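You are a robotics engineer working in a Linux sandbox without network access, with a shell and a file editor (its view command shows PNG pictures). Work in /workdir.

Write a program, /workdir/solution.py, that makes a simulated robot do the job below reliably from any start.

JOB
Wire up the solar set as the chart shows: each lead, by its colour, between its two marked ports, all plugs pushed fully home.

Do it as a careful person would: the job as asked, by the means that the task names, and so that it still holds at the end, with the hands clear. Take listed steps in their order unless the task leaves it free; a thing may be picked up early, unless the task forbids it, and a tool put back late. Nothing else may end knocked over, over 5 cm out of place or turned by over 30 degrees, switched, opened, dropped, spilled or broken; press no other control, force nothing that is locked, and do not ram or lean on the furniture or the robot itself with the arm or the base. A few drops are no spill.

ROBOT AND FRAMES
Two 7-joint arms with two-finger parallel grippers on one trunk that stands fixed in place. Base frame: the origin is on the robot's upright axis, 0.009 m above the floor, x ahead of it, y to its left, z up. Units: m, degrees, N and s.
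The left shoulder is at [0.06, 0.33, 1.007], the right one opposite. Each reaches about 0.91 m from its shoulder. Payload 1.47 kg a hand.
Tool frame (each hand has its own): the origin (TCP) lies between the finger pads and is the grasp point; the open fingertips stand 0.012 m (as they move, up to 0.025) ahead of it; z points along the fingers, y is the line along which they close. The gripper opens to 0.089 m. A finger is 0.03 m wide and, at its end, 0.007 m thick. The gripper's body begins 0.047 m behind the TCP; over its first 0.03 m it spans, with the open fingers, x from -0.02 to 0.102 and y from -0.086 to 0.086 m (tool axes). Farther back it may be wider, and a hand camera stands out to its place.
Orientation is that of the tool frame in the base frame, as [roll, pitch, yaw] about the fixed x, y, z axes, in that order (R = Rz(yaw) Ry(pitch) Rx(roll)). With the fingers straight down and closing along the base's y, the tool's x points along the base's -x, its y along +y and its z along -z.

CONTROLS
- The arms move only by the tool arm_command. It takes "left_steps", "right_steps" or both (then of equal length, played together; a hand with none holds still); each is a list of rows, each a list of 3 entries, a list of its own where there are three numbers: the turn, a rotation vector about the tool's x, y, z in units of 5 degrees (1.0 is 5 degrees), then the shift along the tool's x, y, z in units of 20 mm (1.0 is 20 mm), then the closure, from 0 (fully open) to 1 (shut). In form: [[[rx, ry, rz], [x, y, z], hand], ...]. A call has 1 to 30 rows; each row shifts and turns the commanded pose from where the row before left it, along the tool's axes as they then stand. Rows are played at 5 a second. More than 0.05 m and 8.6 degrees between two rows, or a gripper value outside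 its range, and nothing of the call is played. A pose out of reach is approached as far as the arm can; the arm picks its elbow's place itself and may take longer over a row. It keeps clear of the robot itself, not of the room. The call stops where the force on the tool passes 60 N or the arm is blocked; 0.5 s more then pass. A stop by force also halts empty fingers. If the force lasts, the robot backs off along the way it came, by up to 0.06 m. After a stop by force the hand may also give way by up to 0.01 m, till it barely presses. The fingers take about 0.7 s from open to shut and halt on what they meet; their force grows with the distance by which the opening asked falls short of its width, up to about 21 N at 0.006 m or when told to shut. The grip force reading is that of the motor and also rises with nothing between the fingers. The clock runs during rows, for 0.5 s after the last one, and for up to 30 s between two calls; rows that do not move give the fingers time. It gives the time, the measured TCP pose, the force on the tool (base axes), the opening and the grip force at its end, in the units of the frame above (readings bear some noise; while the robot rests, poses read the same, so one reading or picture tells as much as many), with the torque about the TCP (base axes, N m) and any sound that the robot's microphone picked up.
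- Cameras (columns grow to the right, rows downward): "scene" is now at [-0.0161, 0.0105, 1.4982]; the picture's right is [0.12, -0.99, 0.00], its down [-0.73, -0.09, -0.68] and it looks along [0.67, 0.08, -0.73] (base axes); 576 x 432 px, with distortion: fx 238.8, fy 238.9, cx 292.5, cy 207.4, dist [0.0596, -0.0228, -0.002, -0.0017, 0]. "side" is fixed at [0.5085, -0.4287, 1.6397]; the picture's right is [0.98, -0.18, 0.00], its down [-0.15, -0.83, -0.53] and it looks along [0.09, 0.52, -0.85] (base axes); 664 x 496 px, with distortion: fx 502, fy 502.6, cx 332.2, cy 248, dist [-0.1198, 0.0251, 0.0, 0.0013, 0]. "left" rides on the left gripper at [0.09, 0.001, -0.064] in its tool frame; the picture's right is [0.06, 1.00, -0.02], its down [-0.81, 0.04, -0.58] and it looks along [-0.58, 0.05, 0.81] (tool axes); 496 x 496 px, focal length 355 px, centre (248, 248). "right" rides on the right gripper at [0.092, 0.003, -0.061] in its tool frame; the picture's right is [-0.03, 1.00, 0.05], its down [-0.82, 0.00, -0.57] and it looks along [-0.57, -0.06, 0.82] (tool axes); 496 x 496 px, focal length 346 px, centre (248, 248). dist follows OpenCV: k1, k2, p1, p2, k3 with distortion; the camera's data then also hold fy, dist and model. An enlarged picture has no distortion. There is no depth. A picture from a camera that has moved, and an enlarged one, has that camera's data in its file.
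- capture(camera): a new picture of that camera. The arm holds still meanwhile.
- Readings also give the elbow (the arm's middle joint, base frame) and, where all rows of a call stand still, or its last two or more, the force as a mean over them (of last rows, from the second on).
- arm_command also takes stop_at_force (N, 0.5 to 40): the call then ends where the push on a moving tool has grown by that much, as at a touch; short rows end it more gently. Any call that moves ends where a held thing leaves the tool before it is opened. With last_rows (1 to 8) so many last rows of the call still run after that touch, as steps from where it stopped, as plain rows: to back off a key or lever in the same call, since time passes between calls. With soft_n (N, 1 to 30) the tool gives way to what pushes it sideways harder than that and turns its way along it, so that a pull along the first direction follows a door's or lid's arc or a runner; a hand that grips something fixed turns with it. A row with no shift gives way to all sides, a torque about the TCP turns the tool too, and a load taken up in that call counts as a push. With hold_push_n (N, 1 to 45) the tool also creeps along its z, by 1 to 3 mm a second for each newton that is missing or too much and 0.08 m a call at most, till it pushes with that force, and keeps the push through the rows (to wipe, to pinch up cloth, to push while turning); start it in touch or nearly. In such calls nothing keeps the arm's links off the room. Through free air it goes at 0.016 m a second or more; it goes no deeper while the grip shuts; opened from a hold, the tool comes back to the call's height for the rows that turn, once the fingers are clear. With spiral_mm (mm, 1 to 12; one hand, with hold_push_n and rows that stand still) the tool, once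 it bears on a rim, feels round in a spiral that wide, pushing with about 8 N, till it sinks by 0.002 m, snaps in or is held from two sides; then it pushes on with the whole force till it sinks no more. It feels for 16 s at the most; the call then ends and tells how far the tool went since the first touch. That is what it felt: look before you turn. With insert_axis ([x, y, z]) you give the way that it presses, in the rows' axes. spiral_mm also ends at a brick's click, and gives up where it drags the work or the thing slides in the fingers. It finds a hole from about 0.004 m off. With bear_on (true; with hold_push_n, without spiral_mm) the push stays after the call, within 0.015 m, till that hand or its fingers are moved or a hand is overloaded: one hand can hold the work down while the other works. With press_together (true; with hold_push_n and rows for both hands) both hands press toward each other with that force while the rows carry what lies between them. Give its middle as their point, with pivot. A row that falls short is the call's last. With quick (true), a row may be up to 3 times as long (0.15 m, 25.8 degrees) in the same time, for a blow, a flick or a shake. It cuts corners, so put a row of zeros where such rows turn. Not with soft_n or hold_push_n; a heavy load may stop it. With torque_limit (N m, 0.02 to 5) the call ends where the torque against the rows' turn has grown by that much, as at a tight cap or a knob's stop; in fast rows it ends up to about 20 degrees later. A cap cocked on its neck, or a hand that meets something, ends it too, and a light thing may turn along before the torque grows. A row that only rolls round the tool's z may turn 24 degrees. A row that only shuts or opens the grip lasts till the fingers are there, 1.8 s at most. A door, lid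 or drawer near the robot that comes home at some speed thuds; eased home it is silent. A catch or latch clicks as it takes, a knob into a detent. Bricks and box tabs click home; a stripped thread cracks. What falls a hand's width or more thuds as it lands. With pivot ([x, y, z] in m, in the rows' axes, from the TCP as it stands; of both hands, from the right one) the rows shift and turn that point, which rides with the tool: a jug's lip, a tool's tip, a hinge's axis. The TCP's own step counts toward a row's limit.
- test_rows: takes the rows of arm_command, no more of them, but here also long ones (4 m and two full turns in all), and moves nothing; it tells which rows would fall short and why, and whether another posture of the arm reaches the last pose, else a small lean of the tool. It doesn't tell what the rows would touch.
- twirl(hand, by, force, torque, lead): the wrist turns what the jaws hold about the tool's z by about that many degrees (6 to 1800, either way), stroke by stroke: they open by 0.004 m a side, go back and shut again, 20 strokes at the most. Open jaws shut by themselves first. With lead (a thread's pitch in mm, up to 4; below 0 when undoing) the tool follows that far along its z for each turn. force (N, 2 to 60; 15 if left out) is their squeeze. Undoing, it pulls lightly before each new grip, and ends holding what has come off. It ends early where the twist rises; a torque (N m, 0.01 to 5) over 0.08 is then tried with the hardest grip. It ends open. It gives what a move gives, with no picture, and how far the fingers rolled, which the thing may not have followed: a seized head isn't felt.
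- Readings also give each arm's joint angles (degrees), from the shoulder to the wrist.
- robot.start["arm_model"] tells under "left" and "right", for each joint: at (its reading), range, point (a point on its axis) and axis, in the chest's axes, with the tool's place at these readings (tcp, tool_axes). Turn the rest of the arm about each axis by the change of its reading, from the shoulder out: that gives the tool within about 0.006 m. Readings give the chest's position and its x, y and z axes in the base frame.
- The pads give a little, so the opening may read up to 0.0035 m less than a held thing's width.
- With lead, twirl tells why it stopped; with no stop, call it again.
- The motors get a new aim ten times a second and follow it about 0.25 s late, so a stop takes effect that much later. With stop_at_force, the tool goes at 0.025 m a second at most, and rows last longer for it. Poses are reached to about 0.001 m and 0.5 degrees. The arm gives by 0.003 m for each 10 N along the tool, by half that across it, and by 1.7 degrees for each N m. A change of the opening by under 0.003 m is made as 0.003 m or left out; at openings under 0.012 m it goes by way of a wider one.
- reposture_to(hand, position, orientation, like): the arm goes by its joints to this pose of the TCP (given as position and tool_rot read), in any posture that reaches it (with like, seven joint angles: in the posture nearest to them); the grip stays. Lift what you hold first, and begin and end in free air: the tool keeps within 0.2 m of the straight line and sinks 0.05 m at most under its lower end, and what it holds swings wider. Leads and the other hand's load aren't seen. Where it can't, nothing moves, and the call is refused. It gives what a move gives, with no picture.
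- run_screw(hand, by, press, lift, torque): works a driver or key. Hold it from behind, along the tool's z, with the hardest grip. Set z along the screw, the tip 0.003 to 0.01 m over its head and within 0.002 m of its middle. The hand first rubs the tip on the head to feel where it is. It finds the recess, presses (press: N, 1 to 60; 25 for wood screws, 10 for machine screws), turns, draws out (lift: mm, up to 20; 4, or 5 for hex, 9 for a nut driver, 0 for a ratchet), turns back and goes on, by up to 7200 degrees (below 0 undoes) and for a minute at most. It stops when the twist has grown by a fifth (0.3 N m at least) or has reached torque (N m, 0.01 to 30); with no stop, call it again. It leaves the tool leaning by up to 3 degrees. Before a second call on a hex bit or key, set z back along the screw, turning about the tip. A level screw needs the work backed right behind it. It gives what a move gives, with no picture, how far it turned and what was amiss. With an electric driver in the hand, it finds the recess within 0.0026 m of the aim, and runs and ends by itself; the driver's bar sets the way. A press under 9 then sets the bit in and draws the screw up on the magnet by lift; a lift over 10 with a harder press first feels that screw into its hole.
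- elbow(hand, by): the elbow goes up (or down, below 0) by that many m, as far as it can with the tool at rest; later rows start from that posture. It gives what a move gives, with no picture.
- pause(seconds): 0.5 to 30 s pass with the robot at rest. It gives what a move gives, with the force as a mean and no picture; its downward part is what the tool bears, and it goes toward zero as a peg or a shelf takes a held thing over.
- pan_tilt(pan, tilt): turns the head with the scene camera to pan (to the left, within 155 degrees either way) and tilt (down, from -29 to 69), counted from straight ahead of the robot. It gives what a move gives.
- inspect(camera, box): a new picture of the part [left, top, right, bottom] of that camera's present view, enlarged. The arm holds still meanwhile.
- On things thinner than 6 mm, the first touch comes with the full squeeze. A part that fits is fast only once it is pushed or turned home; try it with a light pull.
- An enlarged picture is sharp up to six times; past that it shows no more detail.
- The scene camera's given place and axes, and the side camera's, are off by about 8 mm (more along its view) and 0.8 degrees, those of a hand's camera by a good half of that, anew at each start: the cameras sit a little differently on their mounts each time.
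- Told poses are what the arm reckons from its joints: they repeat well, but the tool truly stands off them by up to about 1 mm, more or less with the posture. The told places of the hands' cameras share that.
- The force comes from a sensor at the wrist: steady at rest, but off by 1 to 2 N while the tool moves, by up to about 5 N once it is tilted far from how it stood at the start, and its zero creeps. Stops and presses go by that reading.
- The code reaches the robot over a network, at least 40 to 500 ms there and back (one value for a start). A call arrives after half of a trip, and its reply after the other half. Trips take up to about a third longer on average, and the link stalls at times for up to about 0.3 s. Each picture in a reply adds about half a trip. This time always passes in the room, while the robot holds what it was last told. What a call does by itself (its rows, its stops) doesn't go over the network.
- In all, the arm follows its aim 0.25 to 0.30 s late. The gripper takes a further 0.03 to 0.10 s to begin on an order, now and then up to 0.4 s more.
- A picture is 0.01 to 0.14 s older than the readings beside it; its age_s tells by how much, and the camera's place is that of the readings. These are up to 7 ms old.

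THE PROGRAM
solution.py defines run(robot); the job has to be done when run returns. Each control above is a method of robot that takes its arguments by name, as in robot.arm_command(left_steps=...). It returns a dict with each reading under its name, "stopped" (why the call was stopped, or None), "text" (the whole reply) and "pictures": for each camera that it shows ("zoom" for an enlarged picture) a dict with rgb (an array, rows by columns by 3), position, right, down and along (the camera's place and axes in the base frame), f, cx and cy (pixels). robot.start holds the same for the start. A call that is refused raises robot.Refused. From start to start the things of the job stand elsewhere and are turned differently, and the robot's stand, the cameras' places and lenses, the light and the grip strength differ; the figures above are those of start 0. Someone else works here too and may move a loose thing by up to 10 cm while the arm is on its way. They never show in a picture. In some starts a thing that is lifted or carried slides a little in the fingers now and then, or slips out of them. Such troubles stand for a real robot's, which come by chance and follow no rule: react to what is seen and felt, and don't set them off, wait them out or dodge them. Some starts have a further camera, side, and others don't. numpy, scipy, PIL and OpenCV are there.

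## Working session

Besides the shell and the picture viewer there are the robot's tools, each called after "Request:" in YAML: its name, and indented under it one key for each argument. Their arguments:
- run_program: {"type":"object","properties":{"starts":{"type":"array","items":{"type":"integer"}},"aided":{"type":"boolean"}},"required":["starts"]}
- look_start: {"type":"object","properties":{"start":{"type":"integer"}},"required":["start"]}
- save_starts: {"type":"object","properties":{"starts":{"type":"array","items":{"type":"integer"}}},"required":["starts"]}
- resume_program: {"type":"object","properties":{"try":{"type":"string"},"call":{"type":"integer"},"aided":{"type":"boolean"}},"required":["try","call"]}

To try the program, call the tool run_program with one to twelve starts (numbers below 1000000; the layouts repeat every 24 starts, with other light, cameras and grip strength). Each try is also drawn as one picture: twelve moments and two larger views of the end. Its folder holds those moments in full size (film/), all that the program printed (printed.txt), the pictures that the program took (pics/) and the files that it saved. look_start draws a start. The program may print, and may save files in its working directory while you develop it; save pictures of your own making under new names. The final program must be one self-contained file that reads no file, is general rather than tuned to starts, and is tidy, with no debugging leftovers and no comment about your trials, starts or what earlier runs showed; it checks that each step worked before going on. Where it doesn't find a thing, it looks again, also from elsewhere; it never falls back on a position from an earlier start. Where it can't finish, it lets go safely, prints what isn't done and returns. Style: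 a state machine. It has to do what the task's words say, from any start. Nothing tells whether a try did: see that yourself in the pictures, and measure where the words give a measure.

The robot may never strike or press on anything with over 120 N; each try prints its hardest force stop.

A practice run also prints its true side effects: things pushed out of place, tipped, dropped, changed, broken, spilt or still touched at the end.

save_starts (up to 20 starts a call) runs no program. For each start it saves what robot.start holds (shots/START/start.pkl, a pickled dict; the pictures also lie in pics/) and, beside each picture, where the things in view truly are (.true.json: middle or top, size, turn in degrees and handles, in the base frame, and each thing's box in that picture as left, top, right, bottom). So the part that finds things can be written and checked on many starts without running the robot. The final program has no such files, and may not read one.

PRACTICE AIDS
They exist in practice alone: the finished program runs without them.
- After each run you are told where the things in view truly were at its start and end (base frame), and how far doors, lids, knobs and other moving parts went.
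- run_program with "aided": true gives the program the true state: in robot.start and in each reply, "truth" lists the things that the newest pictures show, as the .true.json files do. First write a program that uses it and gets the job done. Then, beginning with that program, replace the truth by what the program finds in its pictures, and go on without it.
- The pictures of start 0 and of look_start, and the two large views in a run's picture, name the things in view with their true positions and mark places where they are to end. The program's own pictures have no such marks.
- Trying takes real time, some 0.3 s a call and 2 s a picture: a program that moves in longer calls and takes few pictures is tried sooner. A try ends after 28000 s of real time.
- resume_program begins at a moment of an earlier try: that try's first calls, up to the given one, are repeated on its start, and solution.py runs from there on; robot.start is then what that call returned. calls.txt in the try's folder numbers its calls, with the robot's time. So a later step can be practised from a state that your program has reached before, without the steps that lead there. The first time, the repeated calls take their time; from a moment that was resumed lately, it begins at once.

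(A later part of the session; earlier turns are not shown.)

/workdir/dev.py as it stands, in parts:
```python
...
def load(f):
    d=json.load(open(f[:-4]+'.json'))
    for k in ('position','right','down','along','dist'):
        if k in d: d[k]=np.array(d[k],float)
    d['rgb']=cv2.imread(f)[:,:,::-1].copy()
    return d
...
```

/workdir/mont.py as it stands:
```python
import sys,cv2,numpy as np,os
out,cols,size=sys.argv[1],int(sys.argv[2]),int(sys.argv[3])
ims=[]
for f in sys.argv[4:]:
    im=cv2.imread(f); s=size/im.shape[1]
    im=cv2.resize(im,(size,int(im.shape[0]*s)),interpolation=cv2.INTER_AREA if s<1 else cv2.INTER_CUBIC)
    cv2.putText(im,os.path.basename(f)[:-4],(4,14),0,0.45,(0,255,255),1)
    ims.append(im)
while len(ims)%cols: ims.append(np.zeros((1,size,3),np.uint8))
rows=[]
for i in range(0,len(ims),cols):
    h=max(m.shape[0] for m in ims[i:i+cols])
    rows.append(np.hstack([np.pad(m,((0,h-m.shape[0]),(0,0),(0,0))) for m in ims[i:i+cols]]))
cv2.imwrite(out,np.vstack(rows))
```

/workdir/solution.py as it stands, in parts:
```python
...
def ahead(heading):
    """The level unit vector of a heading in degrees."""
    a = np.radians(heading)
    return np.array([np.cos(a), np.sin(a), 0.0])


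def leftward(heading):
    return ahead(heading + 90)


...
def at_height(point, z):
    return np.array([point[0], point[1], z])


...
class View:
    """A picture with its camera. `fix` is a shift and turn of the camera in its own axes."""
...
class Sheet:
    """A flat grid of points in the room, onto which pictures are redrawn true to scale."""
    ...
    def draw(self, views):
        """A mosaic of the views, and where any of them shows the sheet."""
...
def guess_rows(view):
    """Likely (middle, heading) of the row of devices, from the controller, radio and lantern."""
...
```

```bash
cd /workdir; cat src/60_*.py src/70_*.py | tail -c +29400; ls runs | tail -8; ls runs/015_start0 | head -20; cat ed.py
```

```text
G.end(self)  # DBG


def run(robot):
    Wiring(robot).run()
013_start6
013_start7
013_start8
014_start6
015_start0
015_start13
015_start18
015_start5
calls.txt
d001_survey.jpg
d002_near.jpg
d003_near.jpg
d004_near.jpg
d005_near.jpg
d006_survey.jpg
d007_near.jpg
d008_near.jpg
d009_near.jpg
d010_survey.jpg
d011_near.jpg
d012_near.jpg
d013_survey.jpg
d014_near.jpg
d015_near.jpg
d016_near.jpg
d017_survey.jpg
d018_survey.jpg
d019_near.jpg
class F:
    def __init__(s,n):
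        import glob; s.p=glob.glob('/workdir/src/%s*.py'%n)[0]; s.s=open(s.p).read()
    def __enter__(s): return s
    def __exit__(s,*a):
        if a[0] is None: open(s.p,'w').write(s.s)
    def r(s,a,b):
        assert s.s.count(a)==1,(s.s.count(a),a[:70]); s.s=s.s.replace(a,b)
    def span(s,a,b,new):
        i=s.s.index(a); j=s.s.index(b,i) if b else len(s.s); s.s=s.s[:i]+new+s.s[j:]
```

```bash
cd /workdir; grep -v -e '>> ' -e adjust -e 'choose' runs/015_start0/log.txt | cut -c1-150 | head -150
```

```text
[8] port ('SOLAR PANEL', 'OUT', 'round') 0.374 -0.3744 0.0006 1.7132 0.8412
[8] port ('CHARGE CONTROLLER', 'SOLAR', 'round') 0.5306 -0.2346 -0.0012 1.6154 0.7694
[8] port ('CHARGE CONTROLLER', 'BATTERY', 'round') 0.5586 -0.1782 -0.0006 1.4204 0.7902
[8] port ('HOUSE BATTERY', 'CHARGE', 'round') 0.693 -0.0816 0.0006 1.2442 0.8776
[8] port ('HOUSE BATTERY', 'FAN', 'round') 0.5418 -0.0324 0.0006 1.6605 0.7843
[8] port ('HOUSE BATTERY', 'LAMP', 'round') 0.5553 0.0168 0.0006 1.6249 0.9366
[8] port ('HOUSE BATTERY', 'USB', 'usb_a') 0.4619 0.066 0.0006 1.6214 0.7371
[8] port ('WEATHER RADIO', 'POWER', 'usb_c') 0.8511 0.1662 -0.0006 1.6266 1.0266
[8] port ('CAMP LANTERN', 'POWER', 'round') 0.532 0.2652 -0.0006 1.6217 1.3217
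[8] port ('CABIN FAN', 'POWER', 'round') 0.8783 0.3744 -0.0006 1.5932 1.3336
[8] chart [0 1 2 3 4 9 5 8 6 7] [0 1 2 3 4] [1.7  1.55 1.67 1.48 1.5  1.6  1.59 1.66 1.59 1.58] [1.46 0.71 0.8  0.39 0.62 0.75 0.45 0.74 0.58 0.78] [0
[135] pic 1
[163] touch 0.0684 0.7309 [ 0.7 -0.1  0.7] True
[166] width 0.0122 0.0127 0.0267 1.0 [0.2 0.4 0. ] 0.0
[166] TRUE shut [-13.3  -0.8   0.3] yaw -1 tilt 90 [0.012, 0.011, 0.045]
[167] hold -0.2374 24.2626 0.0122
[172] TRUE carried [-12.8  -1.    0.4] yaw -1 tilt 92 
[174] hold 0.4384 24.7243 0.0122
[183] poke 7.129
[201] pushed 4.5829 [ 3.  -0.5  3. ] []
[205] TRUE left [-18.1   0.9   0.2] yaw -4 tilt 90 
[209] gap HOUSE BATTERY CHARGE 4.1092 False
[218] boot 0.0061 [ 0.5 -0.2 -0.4]
[237] pressed [ 1.1553 -0.1362 -0.4183] [-0.6  0.2 -0.1] []
[244] gap HOUSE BATTERY CHARGE 3.3146 False
[254] boot 0.0054 [ 0.5  0.3 -0.1]
[273] pressed [ 0.9038  0.7846 -0.6181] [ 0.   0.  -0.3] []
[281] gap HOUSE BATTERY CHARGE 1.4917 False
[286] pic 6
[316] touch 0.6 0.7315 [-0.6  1.1  0.1] True
[319] width 0.0122 0.0122 0.0262 1.0 [-0.9  1.  -0.6] 0.0
[319] TRUE shut [-12.    0.2  -0.3] yaw -1 tilt 90 [0.012, 0.011, 0.045]
[320] hold 1.4799 25.9799 0.0122
[325] TRUE carried [-13.3  -1.4  -0.5] yaw -1 tilt 90 
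[327] hold 0.2965 26.2423 0.0122
[335] poke 7.3505
[344] pushed 1.8676 [-1.5 -8.8 -0.4] []
[347] TRUE left [-15.1  -0.8   1.4] yaw 2 tilt 86 
[351] gap CAMP LANTERN POWER 1.7329 False
[359] boot 0.0065 [-0.6  0.7 -0.5]
[371] pressed [ 1.7309 -0.0358 -3.5582] [-0.7 -2.  -0.3] ['heard: snap']
[378] gap CAMP LANTERN POWER 0.1999 False
[383] pic 10
[415] touch 0.3 0.7315 [-0.4  0.3  0.6] True
[418] width 0.0122 0.0122 0.0262 1.0 [-0.5  0.2 -0.1] 0.0
[418] TRUE shut [-13.4   0.1  -0.3] yaw 0 tilt 90 [0.012, 0.011, 0.045]
[419] hold -0.379 24.121 0.0122
[426] TRUE carried [-13.3   0.2  -0.1] yaw -0 tilt 90 
[427] hold 0.4338 24.5787 0.0122
[437] poke 7.751
[445] pushed 0.9886 [-2.8 -8.7 -1.1] ['heard: snap']
[448] TRUE left [-14.1  -2.1   1.2] yaw 4 tilt 86 
[452] gap HOUSE BATTERY LAMP 0.9799 True
[457] pic 13
[488] touch 0.2 0.7317 [0.6 0.1 0.6] True
[490] width 0.0122 0.0127 0.0269 1.0 [0.6 0.4 0.1] 0.0
[490] TRUE shut [-13.6   0.9  -0.5] yaw 0 tilt 90 [0.012, 0.011, 0.045]
[492] hold -0.5289 23.9711 0.0122
[504] TRUE carried [-13.9   0.2  -0.7] yaw 1 tilt 90 
[506] hold -0.2923 23.6945 0.0122
[515] poke 8.2773
[523] pushed 2.2687 [ 1.6 -8.9  0.3] []
[526] TRUE left [-15.9   0.2   1. ] yaw -2 tilt 86 
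[529] gap HOUSE BATTERY FAN 1.383 False
[537] boot 0.0065 [0.2 0.5 0.5]
[547] pressed [ 2.449  -1.611  -3.8229] [ 0.4 -2.   0.5] ['heard: snap']
[554] gap HOUSE BATTERY FAN -1.0434 False
[559] pic 17
[569] drag 12 [-0.1069  0.0311  0.006 ] [-0.1069  0.0734  0.006 ] 0.0 [ 0.2962  0.5    -0.8138]
[580] touch -0.6036 0.7309 [-0.6  0.6  0.4] True
[584] drag width 0.0
[584] SETBACK the fingers missed the black lead
[592] pic 18
[611] touch 0.4 0.7319 [0.1 0.2 0.6] True
[614] width 0.0122 0.0134 0.027 1.0 [ 0.1  0.4 -0.1] 0.0
[614] TRUE shut [-14.7   0.6  -0.7] yaw 1 tilt 90 [0.012, 0.011, 0.045]
[615] hold -0.9589 23.5411 0.0122
[621] TRUE carried [-13.5  -1.   -0.8] yaw 1 tilt 90 
[623] hold 0.454 23.9867 0.0122
[632] poke 6.6358
[639] pushed 0.1098 [ 0.6 -5.3  0.3] ['heard: snap']
[643] TRUE left [-14.   -0.4   1.5] yaw 0 tilt 86 
[646] gap SOLAR PANEL OUT 0.034 True
[653] pic 21
[678] touch 0.4 0.7319 [0.3 0.8 0. ] True
[680] width 0.0122 0.0129 0.0269 1.0 [ 0.3  0.4 -0.2] 0.0
[680] TRUE shut [-14.2   0.5  -0.7] yaw 0 tilt 90 [0.012, 0.011, 0.045]
[682] hold 0.056 24.556 0.0122
[690] TRUE carried [-13.4  -0.4  -1.5] yaw -0 tilt 91 
[691] hold 0.0734 24.6208 0.0122
[700] poke 8.2332
[706] pushed 0.3032 [ 0.1 -5.5  0.1] ['heard: snap']
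[710] TRUE left [-14.5   0.1   0.3] yaw -0 tilt 87 
[713] gap CHARGE CONTROLLER BATTERY -0.0904 True
[720] pic 24
[748] touch 0.2 0.7318 [0.2 0.1 0.9] True
[750] width 0.0122 0.013 0.027 1.0 [0.8 0.1 0. ] 1.2
[750] TRUE shut [-13.5  -0.3  -0.6] yaw 1 tilt 90 [0.012, 0.011, 0.045]
[752] hold 0.2028 24.7028 0.0122
[759] TRUE carried [-14.9   0.6  -1.4] yaw 0 tilt 90 
[761] hold -0.8902 23.8127 0.0122
[769] poke 8.6976
[778] pushed 3.7923 [ 1.8 -8.5 -0.6] []
[781] TRUE left [-16.2   0.6   0.9] yaw -2 tilt 86 
[785] gap CHARGE CONTROLLER SOLAR 2.6055 False
[795] boot 0.0065 [0.4 0.2 0.1]
[814] pressed [ 1.0408  0.0437 -0.9883] [-0.1 -0.9  0. ] []
[821] gap CHARGE CONTROLLER SOLAR 2.372 False
[831] boot 0.0065 [0.5 0.5 0. ]
[850] pressed [-0.4154  0.3224 -0.146 ] [-0.5  0.4 -0.2] []
[856] gap CHARGE CONTROLLER SOLAR 2.4809 False
[867] boot 0.0065 [-0.4  0.4 -0.1]
[886] pressed [-0.0835  0.4604 -0.4951] [0.4 0.1 0. ] []
[893] gap CHARGE CONTROLLER SOLAR 2.1194 False
[899] pic 30
[909] SETBACK the black plug is no longer where it was seen
[912] pic 32
[930] touch -0.2 0.7315 [-1.5  0.8  0.7] True
[932] width 0.0122 0.0125 0.0263 1.0 [-1.5  0.7  0.3] 0.0679
[932] TRUE shut [-12.3   0.2  -0.3] yaw -1 tilt 90 [0.012, 0.011, 0.045]
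[934] hold 0.6699 25.1699 0.0122
[941] TRUE carried [-13.5  -1.6  -1.5] yaw -1 tilt 90 
[942] hold -0.2407 24.946 0.0122
[951] poke 8.2282
[958] pushed 1.1194 [-0.3 -6.7  0.1] ['heard: snap']
[961] TRUE left [-14.4   0.    1.4] yaw -0 tilt 86 
[964] gap CABIN FAN POWER 0.6274 True
[972] pic 35
[982] drag 18 [-0.1323  0.0358  0.006 ] [-0.1323  0.0923  0.006 ] -35.0 [ 0.3304 -0.2588 -0.9077]
[992] touch -0.1042 0.7315 [0.6 0.  0.8] True
[996] drag width 0.0
[996] SETBACK the fingers missed the black lead
[1004] pic 36
[1022] SETBACK the black plug is no longer where it was seen
[1026] pic 38
[1035] drag 22 [-0.1516  0.0265  0.006 ] [-0.1516  0.1116  0.006 ] -35.0 [ 0.6209 -0.2588 -0.7399]
[1045] touch -0.0687 0.7315 [ 0.8 -0.2  0.9] True
[1050] drag width 0.0
[1050] SETBACK the fingers missed the black lead
[1058] pic 39
[1067] drag 12 [-0.3084  0.0508  0.006 ] [-0.3684  0.0935  0.006 ] 0.0 [ 0.3304 -0.2588 -0.9077]
[1079] touch -0.4042 0.7312 [-1.1  0.9  0.4] True
[1084] drag width 0.0031
[1099] pic 40
[1126] touch -0.1 0.7315 [-0.9  0.6  1. ] True
[1129] width 0.0173 0.0176 0.0263 0.7627 [-0.8  0.6  0.3] 0.0
[1129] TRUE shut [-12.8   1.6  -0. ] yaw 10 tilt 90 [0.016, 0.009, 0.044]
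[1131] hold 0.6665 25.1665 0.0173
[1138] TRUE carried [-13.    0.5  -0.3] yaw 5 tilt 90 
[1140] hold 0.3035 25.4756 0.0167
```

```bash
cd /workdir; grep -v -e '>> ' -e adjust -e 'choose' runs/015_start0/log.txt | cut -c1-150 | tail -n +151 | head -50; for s in 5 13 18; do echo == $s; grep -e poke -e pushed runs/015_start$s/log.txt | cut -c1-70 | paste - - ; done; grep -n -B3 -A3 ' 18[0-3]\.' runs/015_start0/calls.txt | cut -c1-120 | head -20
```

```text
[1145] poke 8.5592
[1156] pushed 0.1531 [-0.4 -9.4  0.2] ['heard: snap']
[1160] TRUE left [-13.5  -0.6   0.5] yaw 1 tilt 89 
[1163] gap HOUSE BATTERY USB None True
[1163] SETBACK the black plug did not stay in HOUSE BATTERY USB
[1169] pic 43
[1187] touch 0.5 0.732 [0.6 0.2 0.7] True
[1190] width 0.0133 0.0129 0.03 0.7063 [ 0.7 -0.2  0.1] 0.0
[1190] TRUE shut [-14.8  -0.   -0.5] yaw 0 tilt 88 [0.013, 0.009, 0.044]
[1192] hold 0.4605 24.9605 0.0133
[1199] TRUE carried [-15.2   0.7  -0. ] yaw -0 tilt 88 
[1201] hold 0.5913 25.5576 0.0133
[1208] poke 5.7844
[1225] pushed 3.449 [ 3.  -0.5  2.3] []
[1233] poke 5.2307
[1251] pushed 1.4473 [ 1.9 -0.2  2.9] []
[1254] TRUE left [-21.5  -3.8  -4.7] yaw 10 tilt 100 
[1258] gap WEATHER RADIO POWER None False
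[1258] SETBACK the black plug did not stay in WEATHER RADIO POWER
[1264] pic 46
[1272] drag 7 [-0.1764  0.041   0.006 ] [-0.1464  0.0573  0.006 ] 0.0 [ 0.6428  0.     -0.766 ]
[1281] touch -0.1087 0.7315 [-1.   0.9  0.7] True
[1283] drag width 0.0143
[1284] STOP [ 0.6576 -0.0623  0.7693] [-8.1  1.3  4.2] stopped in row 1 (right hand): the force on the tool changed by as much as was asked; the comma
[1284] SETBACK the black lead did not come along
[1296] pic 47
[1304] SETBACK the black plug is no longer where it was seen
[1310] pic 49
[1318] SETBACK the black plug is no longer where it was seen
[1324] pic 51
[1334] drag 7 [-0.0657  0.0334  0.006 ] [-0.0657  0.0554  0.006 ] 0.0 [ 0.6428  0.     -0.766 ]
[1344] touch 19.7913 0.7514 [-0.1 -1.4 -0.6] True
[1344] SETBACK the fingers did not come down on the table
[1349] pic 52
[1358] drag 11 [-0.0651  0.0598  0.006 ] [-0.0651  0.0816  0.006 ] 0.0 [ 0.342   0.     -0.9397]
[1366] touch 9.2617 0.7409 [-0.1 -0.1  0.3] True
[1366] SETBACK the fingers did not come down on the table
[1371] pic 53
[1379] SETBACK the black plug is no longer where it was seen
[1384] pic 55
[1393] SETBACK the black plug is no longer where it was seen
[1398] pic 57
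[1408] drag 17 [-0.0767  0.083   0.006 ] [-0.1067  0.102   0.006 ] 0.0 [ 0.342   0.     -0.9397]
[1420] touch 0.6617 0.7323 [0.3 0.5 1. ] True
[1422] drag width 0.0027
[1425] MSG left ['heard: pop'] [ 0.6    -0.001   0.7832] [0.3 0.2 0.2] 0.0027 [40.5, 46.6, -4.0, 80.7, -19.9, 57.4, 110.1]
[1434] pic 58
[1443] SETBACK the black plug is no longer where it was seen
[1448] pic 60
[1458] SETBACK the black plug is no longer where it was seen
== 5
[109] poke 7.5063	[114] pushed -0.6892 [-1.5 -9.5 -1.1] ['heard: snap']
[165] poke 7.3366	[169] pushed -0.6587 [ 0.7 -9.5  0.4] ['heard: snap']
[214] poke 6.3262	[217] pushed -0.3617 [-1.6 -1.8 -1. ] ['heard: snap']
[267] poke 6.3712	[272] pushed -0.71 [-2.4 -9.9 -1.6] ['heard: snap']
[349] poke 7.3213	[352] pushed 0.9247 [-1.8 -2.9 -1.4] ['heard: snap']
[402] poke 6.5781	[407] pushed -0.4887 [-0.9 -9.8 -1.3] ['heard: snap']
[517] poke 8.2092	[522] pushed -0.1984 [-1.8 -9.4 -1.5] ['heard: snap']
[562] poke 7.8677	[568] pushed 1.5001 [-0.8 -9.4 -1.4] []
[1003] poke 7.6347	[1007] pushed -0.4175 [ 0.2 -3.3 -0.3] ['heard: snap']
== 13
[135] poke 6.5088	[146] pushed 2.6653 [-2.3 -8.8 -0.2] []
[230] poke 6.9106	[238] pushed -0.1186 [ 0.9 -6.8  0.3] ['heard: snap']
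[286] poke 7.4497	[295] pushed 1.7038 [ 0.9 -8.9 -0.1] []
[366] poke 6.8949	[383] pushed 4.139 [-2.6 -0.7 -3. ] []
[534] poke 6.4587	[542] pushed -0.2139 [ 0.6 -6.3  0.2] ['heard: snap']
[641] poke 7.399	[654] pushed 3.543 [ 0.3 -9.2 -1.3] []
[903] poke 6.9473	[912] pushed 1.3005 [-0.2 -9.2 -0.4] []
[1014] poke 6.943	[1028] pushed 3.4184 [ 3.8 -8.7  1.3] []
== 18
[117] poke 7.7966	[121] pushed -0.1014 [-1.3 -3.5 -0.8] ['heard: snap']
[211] poke 7.1464	[215] pushed -0.2693 [-0.6 -4.1 -1.1] ['heard: snap']
[272] poke 7.0199	[277] pushed 0.0205 [-2.7 -6.5 -1.8] ['heard: snap']
[336] poke 6.549	[339] pushed -0.9789 [-1.5 -4.5 -1.6] ['heard: snap']
[391] poke 5.7335	[409] pushed 2.6146 [ 1.5 -0.5  0.6] []
[525] poke 6.9455	[542] pushed 1.9535 [-0.  -0.9 -0.4] []
[602] poke 6.0323	[608] pushed 0.219 [ -0.5 -10.2  -0.3] ['heard: snap']
[673] poke 6.9907	[690] pushed 2.0613 [-0.4 -0.7 -0.1] []
[914] poke 7.0252	[931] pushed 2.2712 [ 2.9 -0.8  1.1] []
[1136] poke 5.5623	[1140] pushed -1.0229 [-2.1 -5.  -1.6] ['heard: snap']
[1252] poke 8.271	[1258] pushed 5.585 [-0.9 -9.6  0.5] []
[1266] poke 8.5095	[1283] pushed 2.5684 [ 2.  -0.7  2.1] []
[1454] poke 6.7349	[1472] pushed 0.5151 [ 0.9 -3.1  0.4] ['heard: snap']
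[1871] poke 7.2183	[1888] pushed 5.1325 [ 0.5 -0.7 -1.3] []
[1896] poke 4.8744	[1913] pushed 2.0421 [-2.  -1.4 -0.2] []
[1958] poke 5.862	[1966] pushed -0.0095 [  0.  -10.8  -0.4] ['heard: snap']
[2590] poke 6.6232	[2603] pushed -2.0956 [ 0.7 -4.1 -0. ] ['heard: snap']
154-154 177.8 s arm_command
155-155 178.8 s arm_command
156-156 179.8 s arm_command
157:157 180.8 s arm_command
158:158 183.3 s arm_command
159-159 200.7 s arm_command
160-160 202.4 s arm_command
161-161 205.2 s arm_command
```

```bash
cd /workdir; python3 mont.py /tmp/m.png 1 1100 runs/015_start0/d030_survey.jpg runs/015_start0/d036_survey.jpg 2>&1 | tail -3; python3 mont.py /tmp/m2.png 4 340 runs/015_start0/d031_near.jpg runs/015_start0/d037_near.jpg runs/015_start0/d003_near.jpg runs/015_start0/d029_near.jpg 2>&1 | tail -3
```

```text
(no output)
```

View /tmp/m.png

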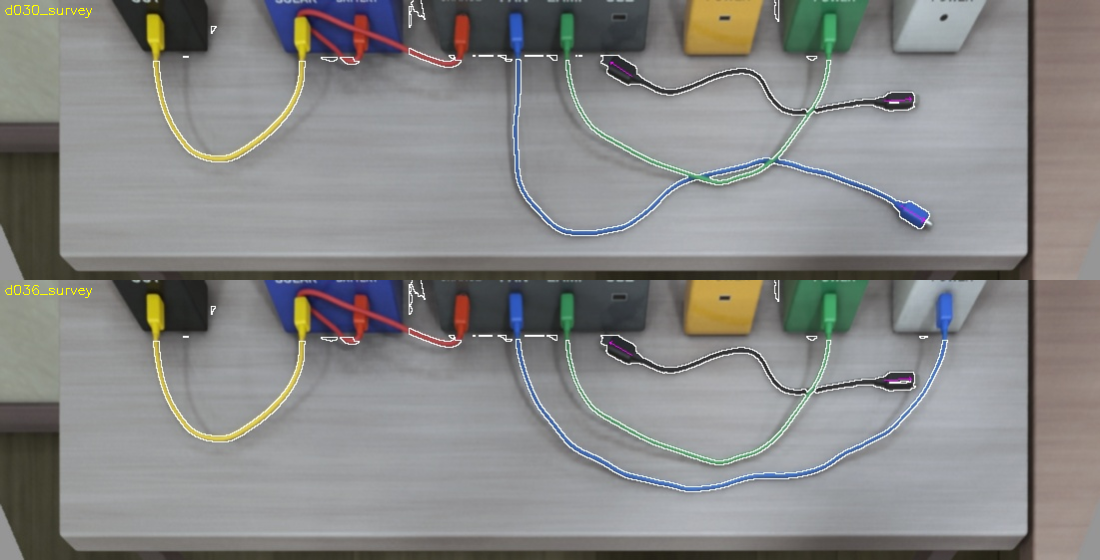

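View /tmp/m2.png

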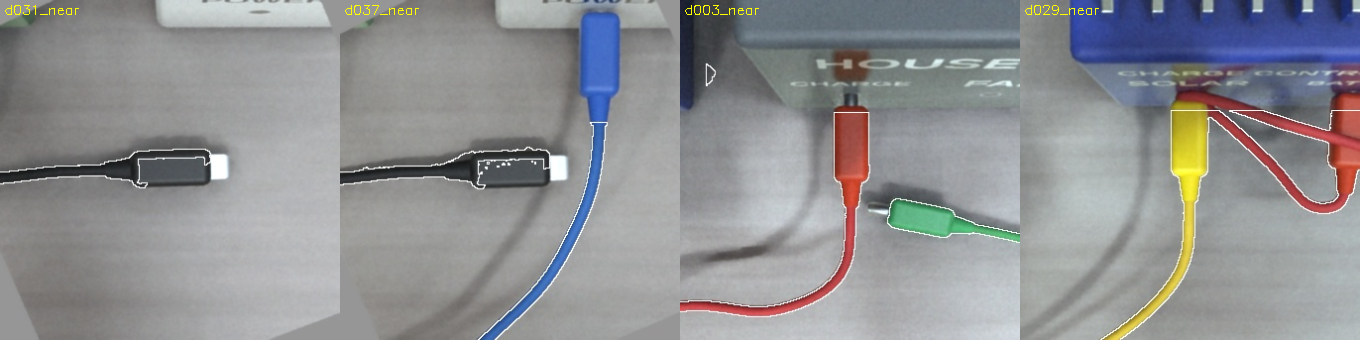

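```bash
cd /workdir; python3 mont.py /tmp/m.png 2 750 runs/015_start0/d001_survey.jpg runs/015_start0/d006_survey.jpg runs/015_start0/d021_survey.jpg runs/015_start0/d024_survey.jpg $(ls runs/015_start5/d*survey.jpg | sed -n '1p;$p') $(ls runs/015_start13/d*survey.jpg | sed -n '1p;$p') $(ls runs/015_start18/d*survey.jpg | sed -n '1p;$p') 2>&1 | tail -3
```

```text
(no output)
```

View /tmp/m.png

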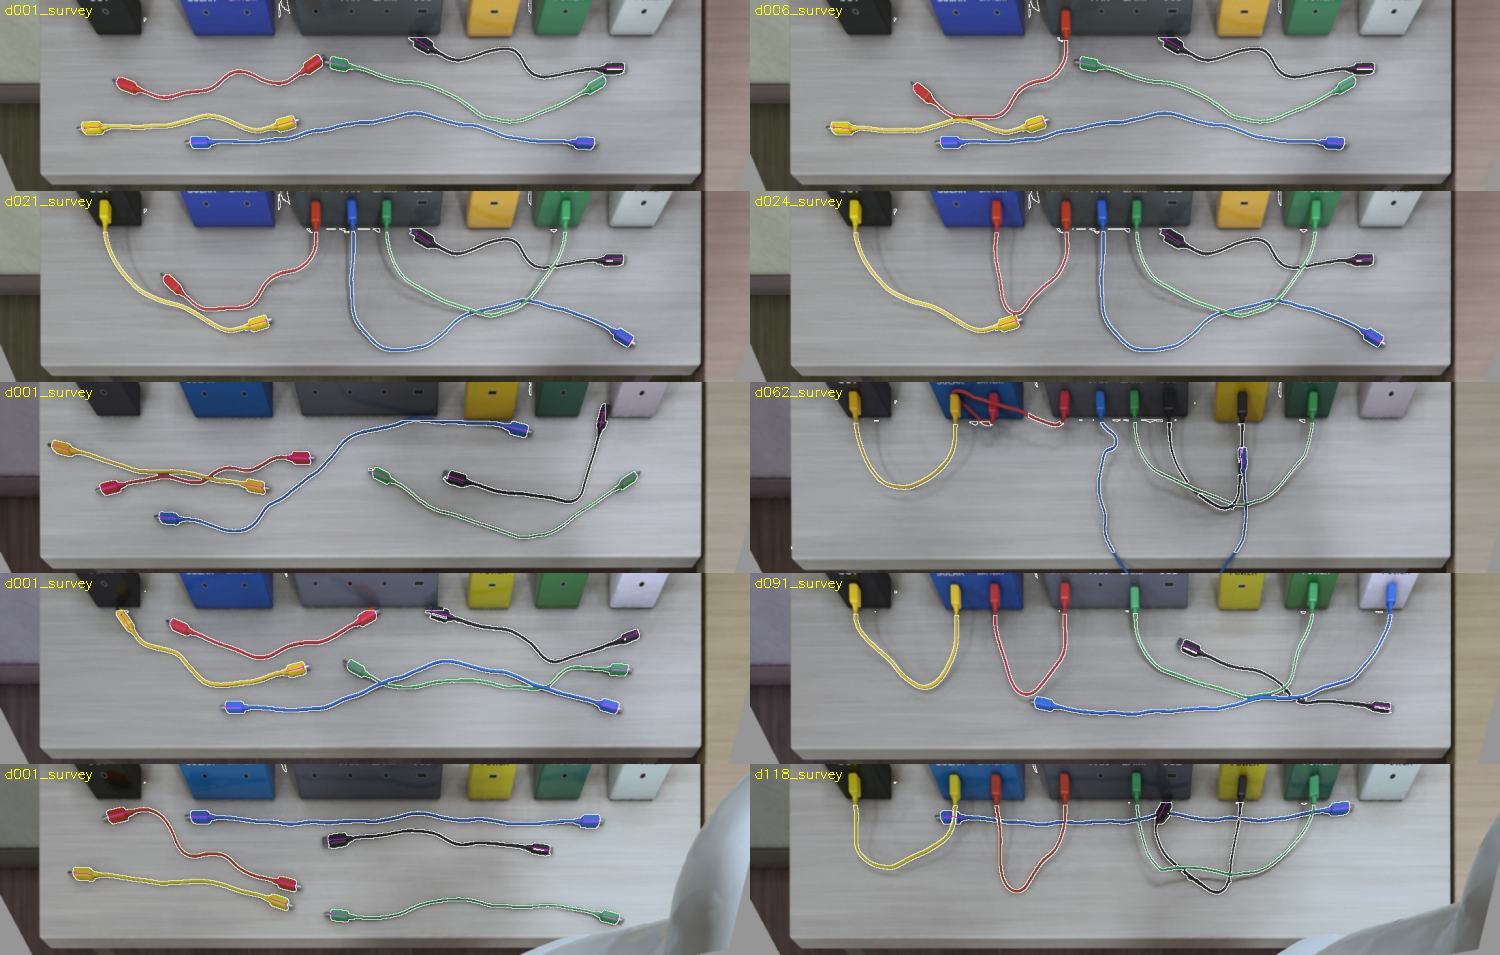

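```bash
cd /workdir; ls exp; cat exp/ds.py; python3 - <<'E'
import json,glob
for s in (0,24):
    t=json.load(open(glob.glob(f'shots/{s}/pics/*scene.true.json')[0] if glob.glob(f'shots/{s}/pics/*scene.true.json') else glob.glob(f'shots/{s}/*scene*.true.json')[0]))
    t=t if isinstance(t,list) else t['things']
    print(s,[(x['name'][:3],[round(v,3) for v in x['centre']],x['yaw']) for x in t if 'plug' in x['name']])
E
```

```text
base.py
cal.py
dark.py
ds.py
e1.py
e2.py
kin.py
tv.py
import sys,glob,pickle; sys.path.insert(0,'/workdir')
from solution import *
def sets(pattern='runs/01[23]_start*'):
    for r in sorted(glob.glob('/workdir/'+pattern)):
        if r.endswith('012_start13'): continue
        d=pickle.load(open(r+'/bench.pkl','rb')); d['name']=r.split('_')[-1]
        d['tiles']=[View(p) for p in d['tiles']]; d['near']=[(t,View(p)) for t,p in d['near']]
        d['spot']=lambda l,o,u=0,d=d: at_height(d['middle']+leftward(d['heading'])*l-ahead(d['heading'])*o,d['tz']+u)
        yield d
def bench(d):
    b=Bench.__new__(Bench); b.ports=[Port(*P,p) for P,p in zip(PORTS,d['ports'])]; b.middle=d['middle']; b.heading=d['heading']; b.table=d['table']; b.table_edges=[-0.46,0.47,0.19]
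    return b
PAL={'red':(255,0,0),'yellow':(255,255,0),'green':(0,255,0),'blue':(0,100,255),'black':(255,255,255)}
def show(tv):
    return np.clip(sum(tv.layers[c][...,None]*np.array(PAL[c])*0.7 for c in PAL)+tv.image*0.25*tv.visible[...,None],0,255).astype(np.uint8).copy()
0 [('yel', [0.499, 0.51, 0.737], 11.0), ('yel', [0.54, 0.229, 0.737], -158.0), ('red', [0.567, 0.467, 0.737], -13.0), ('red', [0.631, 0.2, 0.737], -139.0), ('blu', [0.498, 0.351, 0.737], 9.0), ('blu', [0.565, -0.209, 0.737], -177.0), ('gre', [0.636, 0.163, 0.737], -4.0), ('gre', [0.651, -0.215, 0.737], -144.0), ('bla', [0.681, 0.043, 0.736], -22.0), ('bla', [0.68, -0.237, 0.736], -172.0)]
24 [('yel', [0.5, 0.509, 0.737], 10.0), ('yel', [0.54, 0.227, 0.737], -157.0), ('red', [0.569, 0.465, 0.737], -15.0), ('red', [0.632, 0.199, 0.737], -138.0), ('blu', [0.498, 0.351, 0.737], 9.0), ('blu', [0.565, -0.209, 0.737], -177.0), ('gre', [0.637, 0.162, 0.737], -5.0), ('gre', [0.651, -0.216, 0.737], -145.0), ('bla', [0.68, 0.042, 0.736], -24.0), ('bla', [0.68, -0.236, 0.736], -170.0)]
```

```bash
cd /workdir; grep -e STOP -e MSG -B2 runs/015_start18/log.txt | cut -c1-260 | head -40; echo; grep -e 'drag [0-9w]' -e SETBACK runs/015_start5/log.txt | cut -c1-130 | head -30
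```

```text
[132] choose [('yellow', 'SOLAR', 'l', 9.1), ('yellow', 'SOLAR', 'r', 4.9), ('yellow', 'OUT', 'l', 6.2), ('yellow', 'OUT', 'r', 3.5), ('red', 'CHARGE', 'r', 2.2), ('green', 'POWER', 'r', 5.4), ('black', 'POWER', 'r', 1.5)] stuck [('red', 'BATTERY', True), ('bl
[132] >> measure_port 
[139] MSG right ['right hand out of reach, approached as far as the arm can: row 4 (row 4: joint 4 at its end (1 is at the shoulder); short by 0.021 m and 0.0 degrees)'] [ 0.3412 -0.454   0.9091] [-0.1  0.3  0.1] 0.0888 [17.0, -71.8, -41.8, 181.2, -90.3, 56.3,
--
[812] drag 2 [-0.3113  0.0344  0.006 ] [-0.3713  0.0954  0.006 ] 0.0 [ 0.2962 -0.5    -0.8138]
[821] touch -0.9168 0.747 [-0.3  0.5  1. ] True
[826] MSG right ['stopped in row 1 (right hand): the held thing left the tool; the commanded pose is now the measured one'] [ 0.2542 -0.6862  0.7818] [-0.2  0.8  1.5] 0.0 [-165.3, -33.9, 105.7, 163.2, -29.0, -30.1, 122.3]
[826] STOP [ 0.2542 -0.6862  0.7818] [-0.2  0.8  1.5] stopped in row 1 (right hand): the held thing left the tool; the commanded pose is now the measured one
--
[862] touch 0.2117 0.7482 [-0.2  0.1  0.9] True
[864] drag width 0.0024
[869] STOP [ 0.4297 -0.438   0.7992] [ 0.4 -2.9 -0.1] stopped in row 4 (right hand): the force on the tool changed by as much as was asked; the commanded pose now lies on the row's line, as far along as the tool got
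--
[869] >> recover 
[875] >> survey 
[876] MSG right ['heard: thud', 'stops so far: 1, the hardest at 75 N', 'stopped in row 4 (right hand): the force on the tool passed its limit at 75 N (the readings are from after the stop); the commanded pose is now the measured one'] [ 0.424  -0.444   0.8911
[876] STOP [ 0.424  -0.444   0.8911] [ 0.3 -0.3  7. ] stopped in row 4 (right hand): the force on the tool passed its limit at 75 N (the readings are from after the stop); the commanded pose is now the measured one
[879] MSG right ['stops so far: 1, the hardest at 75 N'] [ 0.4639 -0.4012  1.2695] [-0.5  0.5 -0.1] 0.0144 [-10.5, -28.6, 0.3, 105.0, 0.3, 73.5, -0.3]
--
[879] >> measure_port 
[879] >> take_plug ('HOUSE BATTERY USB', 'right')
[884] MSG right ['stops so far: 1, the hardest at 75 N'] [ 0.4418 -0.3935  1.0374] [-0.4  0.9 -0.2] 0.0144 [-6.6, -43.6, -11.1, 157.2, 34.0, 32.9, -60.6]
[887] MSG right ['stops so far: 1, the hardest at 75 N'] [ 0.4416 -0.3937  0.8768] [-0.1  0.6 -0.1] 0.0888 [47.5, -37.7, -57.9, 165.0, 64.9, -7.8, -102.9]
[888] MSG right ['stops so far: 1, the hardest at 75 N'] [ 0.4415 -0.3934  0.8767] [-0.2  0.7  0. ] 0.0888 [47.5, -37.8, -57.9, 165.1, 64.9, -7.8, -102.9]
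[890] MSG right ['stops so far: 1, the hardest at 75 N'] [ 0.4415 -0.3935  0.8767] [-0.3  0.5  0. ] 0.0268 [47.5, -37.8, -57.9, 165.1, 64.9, -7.8, -102.9]
[891] MSG right ['stops so far: 1, the hardest at 75 N'] [ 0.4393 -0.3932  0.7991] [-0.2  0.6  0. ] 0.0268 [73.3, -61.7, -92.6, 166.1, 44.7, -34.7, -106.5]
[892] MSG right ['stops so far: 1, the hardest at 75 N'] [ 0.4391 -0.3929  0.7977] [-0.2  0.5 -0.1] 0.0268 [73.5, -62.0, -93.0, 166.1, 44.3, -35.0, -106.4]
[893] MSG right ['stops so far: 1, the hardest at 75 N'] [ 0.4386 -0.3938  0.7989] [-0.4  0.6  0.2] 0.0268 [73.0, -61.7, -92.6, 166.2, 44.6, -34.6, -106.5]
[894] MSG right ['stops so far: 1, the hardest at 75 N'] [ 0.4389 -0.3929  0.7977] [-0.2  0.5  0. ] 0.0268 [73.5, -62.0, -93.0, 166.2, 44.3, -35.0, -106.4]
[895] MSG right ['stops so far: 1, the hardest at 75 N'] [ 0.4392 -0.3927  0.782 ] [-0.1  0.7  0.2] 0.0268 [75.7, -65.1, -97.9, 165.7, 40.0, -37.6, -106.7]
[898] MSG right ['stops so far: 1, the hardest at 75 N'] [ 0.4386 -0.3934  0.776 ] [-0.3  0.4  1.7] 0.0268 [76.1, -66.2, -99.8, 165.5, 38.4, -38.3, -107.0]
[898] touch -0.25 0.7477 [-0.3  0.4  1.7] True
[898] MSG right ['stops so far: 1, the hardest at 75 N'] [ 0.4386 -0.3933  0.776 ] [0.  0.4 0.3] 0.0268 [76.2, -66.2, -99.7, 165.5, 38.4, -38.3, -107.0]
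[899] MSG right ['stops so far: 1, the hardest at 75 N'] [ 0.4386 -0.3934  0.7771] [-0.4  0.5 -0.1] 0.0163 [76.1, -66.0, -99.5, 165.6, 38.6, -38.2, -106.9]
[899] width 0.0163 0.016 0.0263 1.0 [-0.4  0.5 -0.1] 0.0
[899] TRUE shut [-12.    0.   -0.2] yaw -0 tilt 89 [0.016, 0.009, 0.044]
[901] MSG right ['stops so far: 1, the hardest at 75 N'] [ 0.4387 -0.3934  0.7771] [-0.4  0.5 -0.2] 0.0163 [76.1, -66.0, -99.5, 165.6, 38.6, -38.2, -106.9]
[901] hold 0.8923 25.3923 0.0163
[901] >> carry_plug 
[908] MSG right ['stops so far: 1, the hardest at 75 N'] [ 0.4054 -0.4918  0.826 ] [-0.3  0.5  0. ] 0.0163 [100.3, -59.2, -101.8, 161.7, 52.6, -86.4, -45.4]

[288] drag 2 [0.2755 0.1164 0.006 ] [0.2755 0.0956 0.006 ] 0.0 [ 0.342   0.     -0.9397]
[302] drag width 0.0128
[426] drag 12 [-0.2374  0.0879  0.006 ] [-0.1774  0.0936  0.006 ] 0.0 [ 0.342   0.     -0.9397]
[436] drag width 0.0032
[438] SETBACK the black lead did not come along
[464] SETBACK the black plug is no longer where it was seen
[668] SETBACK the right hand cannot get over the lead
[679] drag 12 [-0.221  0.042  0.006] [-0.191   0.0731  0.006 ] 0.0 [ 0.6428  0.     -0.766 ]
[690] drag width 0.0032
[720] SETBACK the blue plug did not come along
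[746] SETBACK the blue plug did not come along
[760] SETBACK the black plug is no longer where it was seen
[770] drag 14 [-0.193   0.0803  0.006 ] [-0.163  0.096  0.006] 0.0 [ 0.342  -0.     -0.9397]
[782] drag width 0.0032
[810] SETBACK the blue plug did not come along
[823] SETBACK there is no room beside the black plug
[835] drag 20 [-0.1767  0.1419  0.006 ] [-0.2067  0.1123  0.006 ] 35.0 [ 0.342   0.     -0.9397]
[842] SETBACK the fingers did not come down on the table
[864] SETBACK the blue plug did not come along
[879] drag 14 [-0.1728  0.0979  0.006 ] [-0.1428  0.0961  0.006 ] 0.0 [ 0.342   0.     -0.9397]
[888] drag width 0.0027
[906] drag 10 [-0.2164  0.1259  0.006 ] [-0.2164  0.1536  0.006 ] 0.0 [ 0.342   0.     -0.9397]
[913] SETBACK the fingers did not come down on the table
[937] SETBACK the blue plug did not come along
[952] drag 24 [-0.1557  0.1571  0.006 ] [-0.1857  0.1315  0.006 ] 35.0 [ 0.342   0.     -0.9397]
[960] drag width 0.0027
[1012] SETBACK the black plug did not stay in WEATHER RADIO POWER
[1022] SETBACK there is no room beside the blue plug
[1033] drag 10 [0.0418 0.0752 0.006 ] [0.0118 0.1022 0.006 ] 0.0 [ 0.342   0.     -0.9397]
[1042] drag width 0.0024
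```

```bash
cd /workdir; cat > exp/lay.py <<'E'
import sys,pickle,json,glob; sys.path.insert(0,'/workdir')
from solution import *
ims=[]
for s in range(24):
    st=pickle.load(open(f'/workdir/shots/{s}/start.pkl','rb'))
    v=View(st['pictures']['scene'])
    m,h=guess_rows(v)[0]
    v=View(st['pictures'].get('side',st['pictures']['scene']))
    sh=Sheet(at_height(m-ahead(h)*0.06,0.74),-leftward(h),-ahead(h),1.1,0.3,0.0022)
    im=sh.draw([v])[0]; im=np.clip(im/np.median(im,(0,1))*160,0,255).astype(np.uint8).copy()
    cv2.putText(im,str(s),(2,14),0,0.5,(255,255,0),1)
    ims.append(im)
cv2.imwrite('/tmp/m.png',np.vstack([np.hstack(ims[i:i+3]) for i in range(0,24,3)])[...,::-1])
E
python3 exp/lay.py 2>&1 | tail -3; grep -n -e ' 86[0-9]\.' -e ' 87[0-9]\.' runs/015_start18/calls.txt | head -30 | tr '\n' ';'; grep -e '^\[8[4-6][0-9]\]' runs/015_start18/log.txt | grep -e pic -e 'drag ' | cut -c1-150; grep -e 'passed its limit' runs/015_start18/log.txt | grep STOP | cut -c1-150
```

```text
649:649 862.0 s arm_command;650:650 862.9 s arm_command;651:651 864.2 s arm_command;652:652 868.6 s arm_command;653:653 869.5 s arm_command;654:654 871.0 s arm_command;655:655 872.9 s arm_command;656:656 874.8 s arm_command;657:657 876.1 s arm_command;658:658 878.9 s reposture_to;659:659 879.0 s capture;660:660 879.1 s inspect;661:661 879.3 s inspect;662:662 879.5 s inspect;663:663 879.7 s inspect;[846] pic 39
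[854] drag 13 [-0.0661  0.0612  0.006 ] [0.0539 0.1361 0.006 ] 0.0 [ 0.342   0.     -0.9397]
[864] drag width 0.0024
[876] STOP [ 0.424  -0.444   0.8911] [ 0.3 -0.3  7. ] stopped in row 4 (right hand): the force on the tool passed its limit at 75 N (the readings are 
[1648] STOP [ 0.2644 -0.6932  0.7797] [ 0.   1.1 -0.2] stopped in row 1 (right hand): the force on the tool passed its limit at 60 N (the readings are
[1731] STOP [ 0.6271 -0.2952  0.806 ] [-8.1  2.1  7.5] stopped in row 1 (right hand): the force on the tool passed its limit at 62 N (the readings are
[2127] STOP [ 0.2944 -0.6609  0.8149] [0.9 2.5 2.8] stopped in row 13 (right hand): the force on the tool passed its limit at 60 N (the readings are f
```

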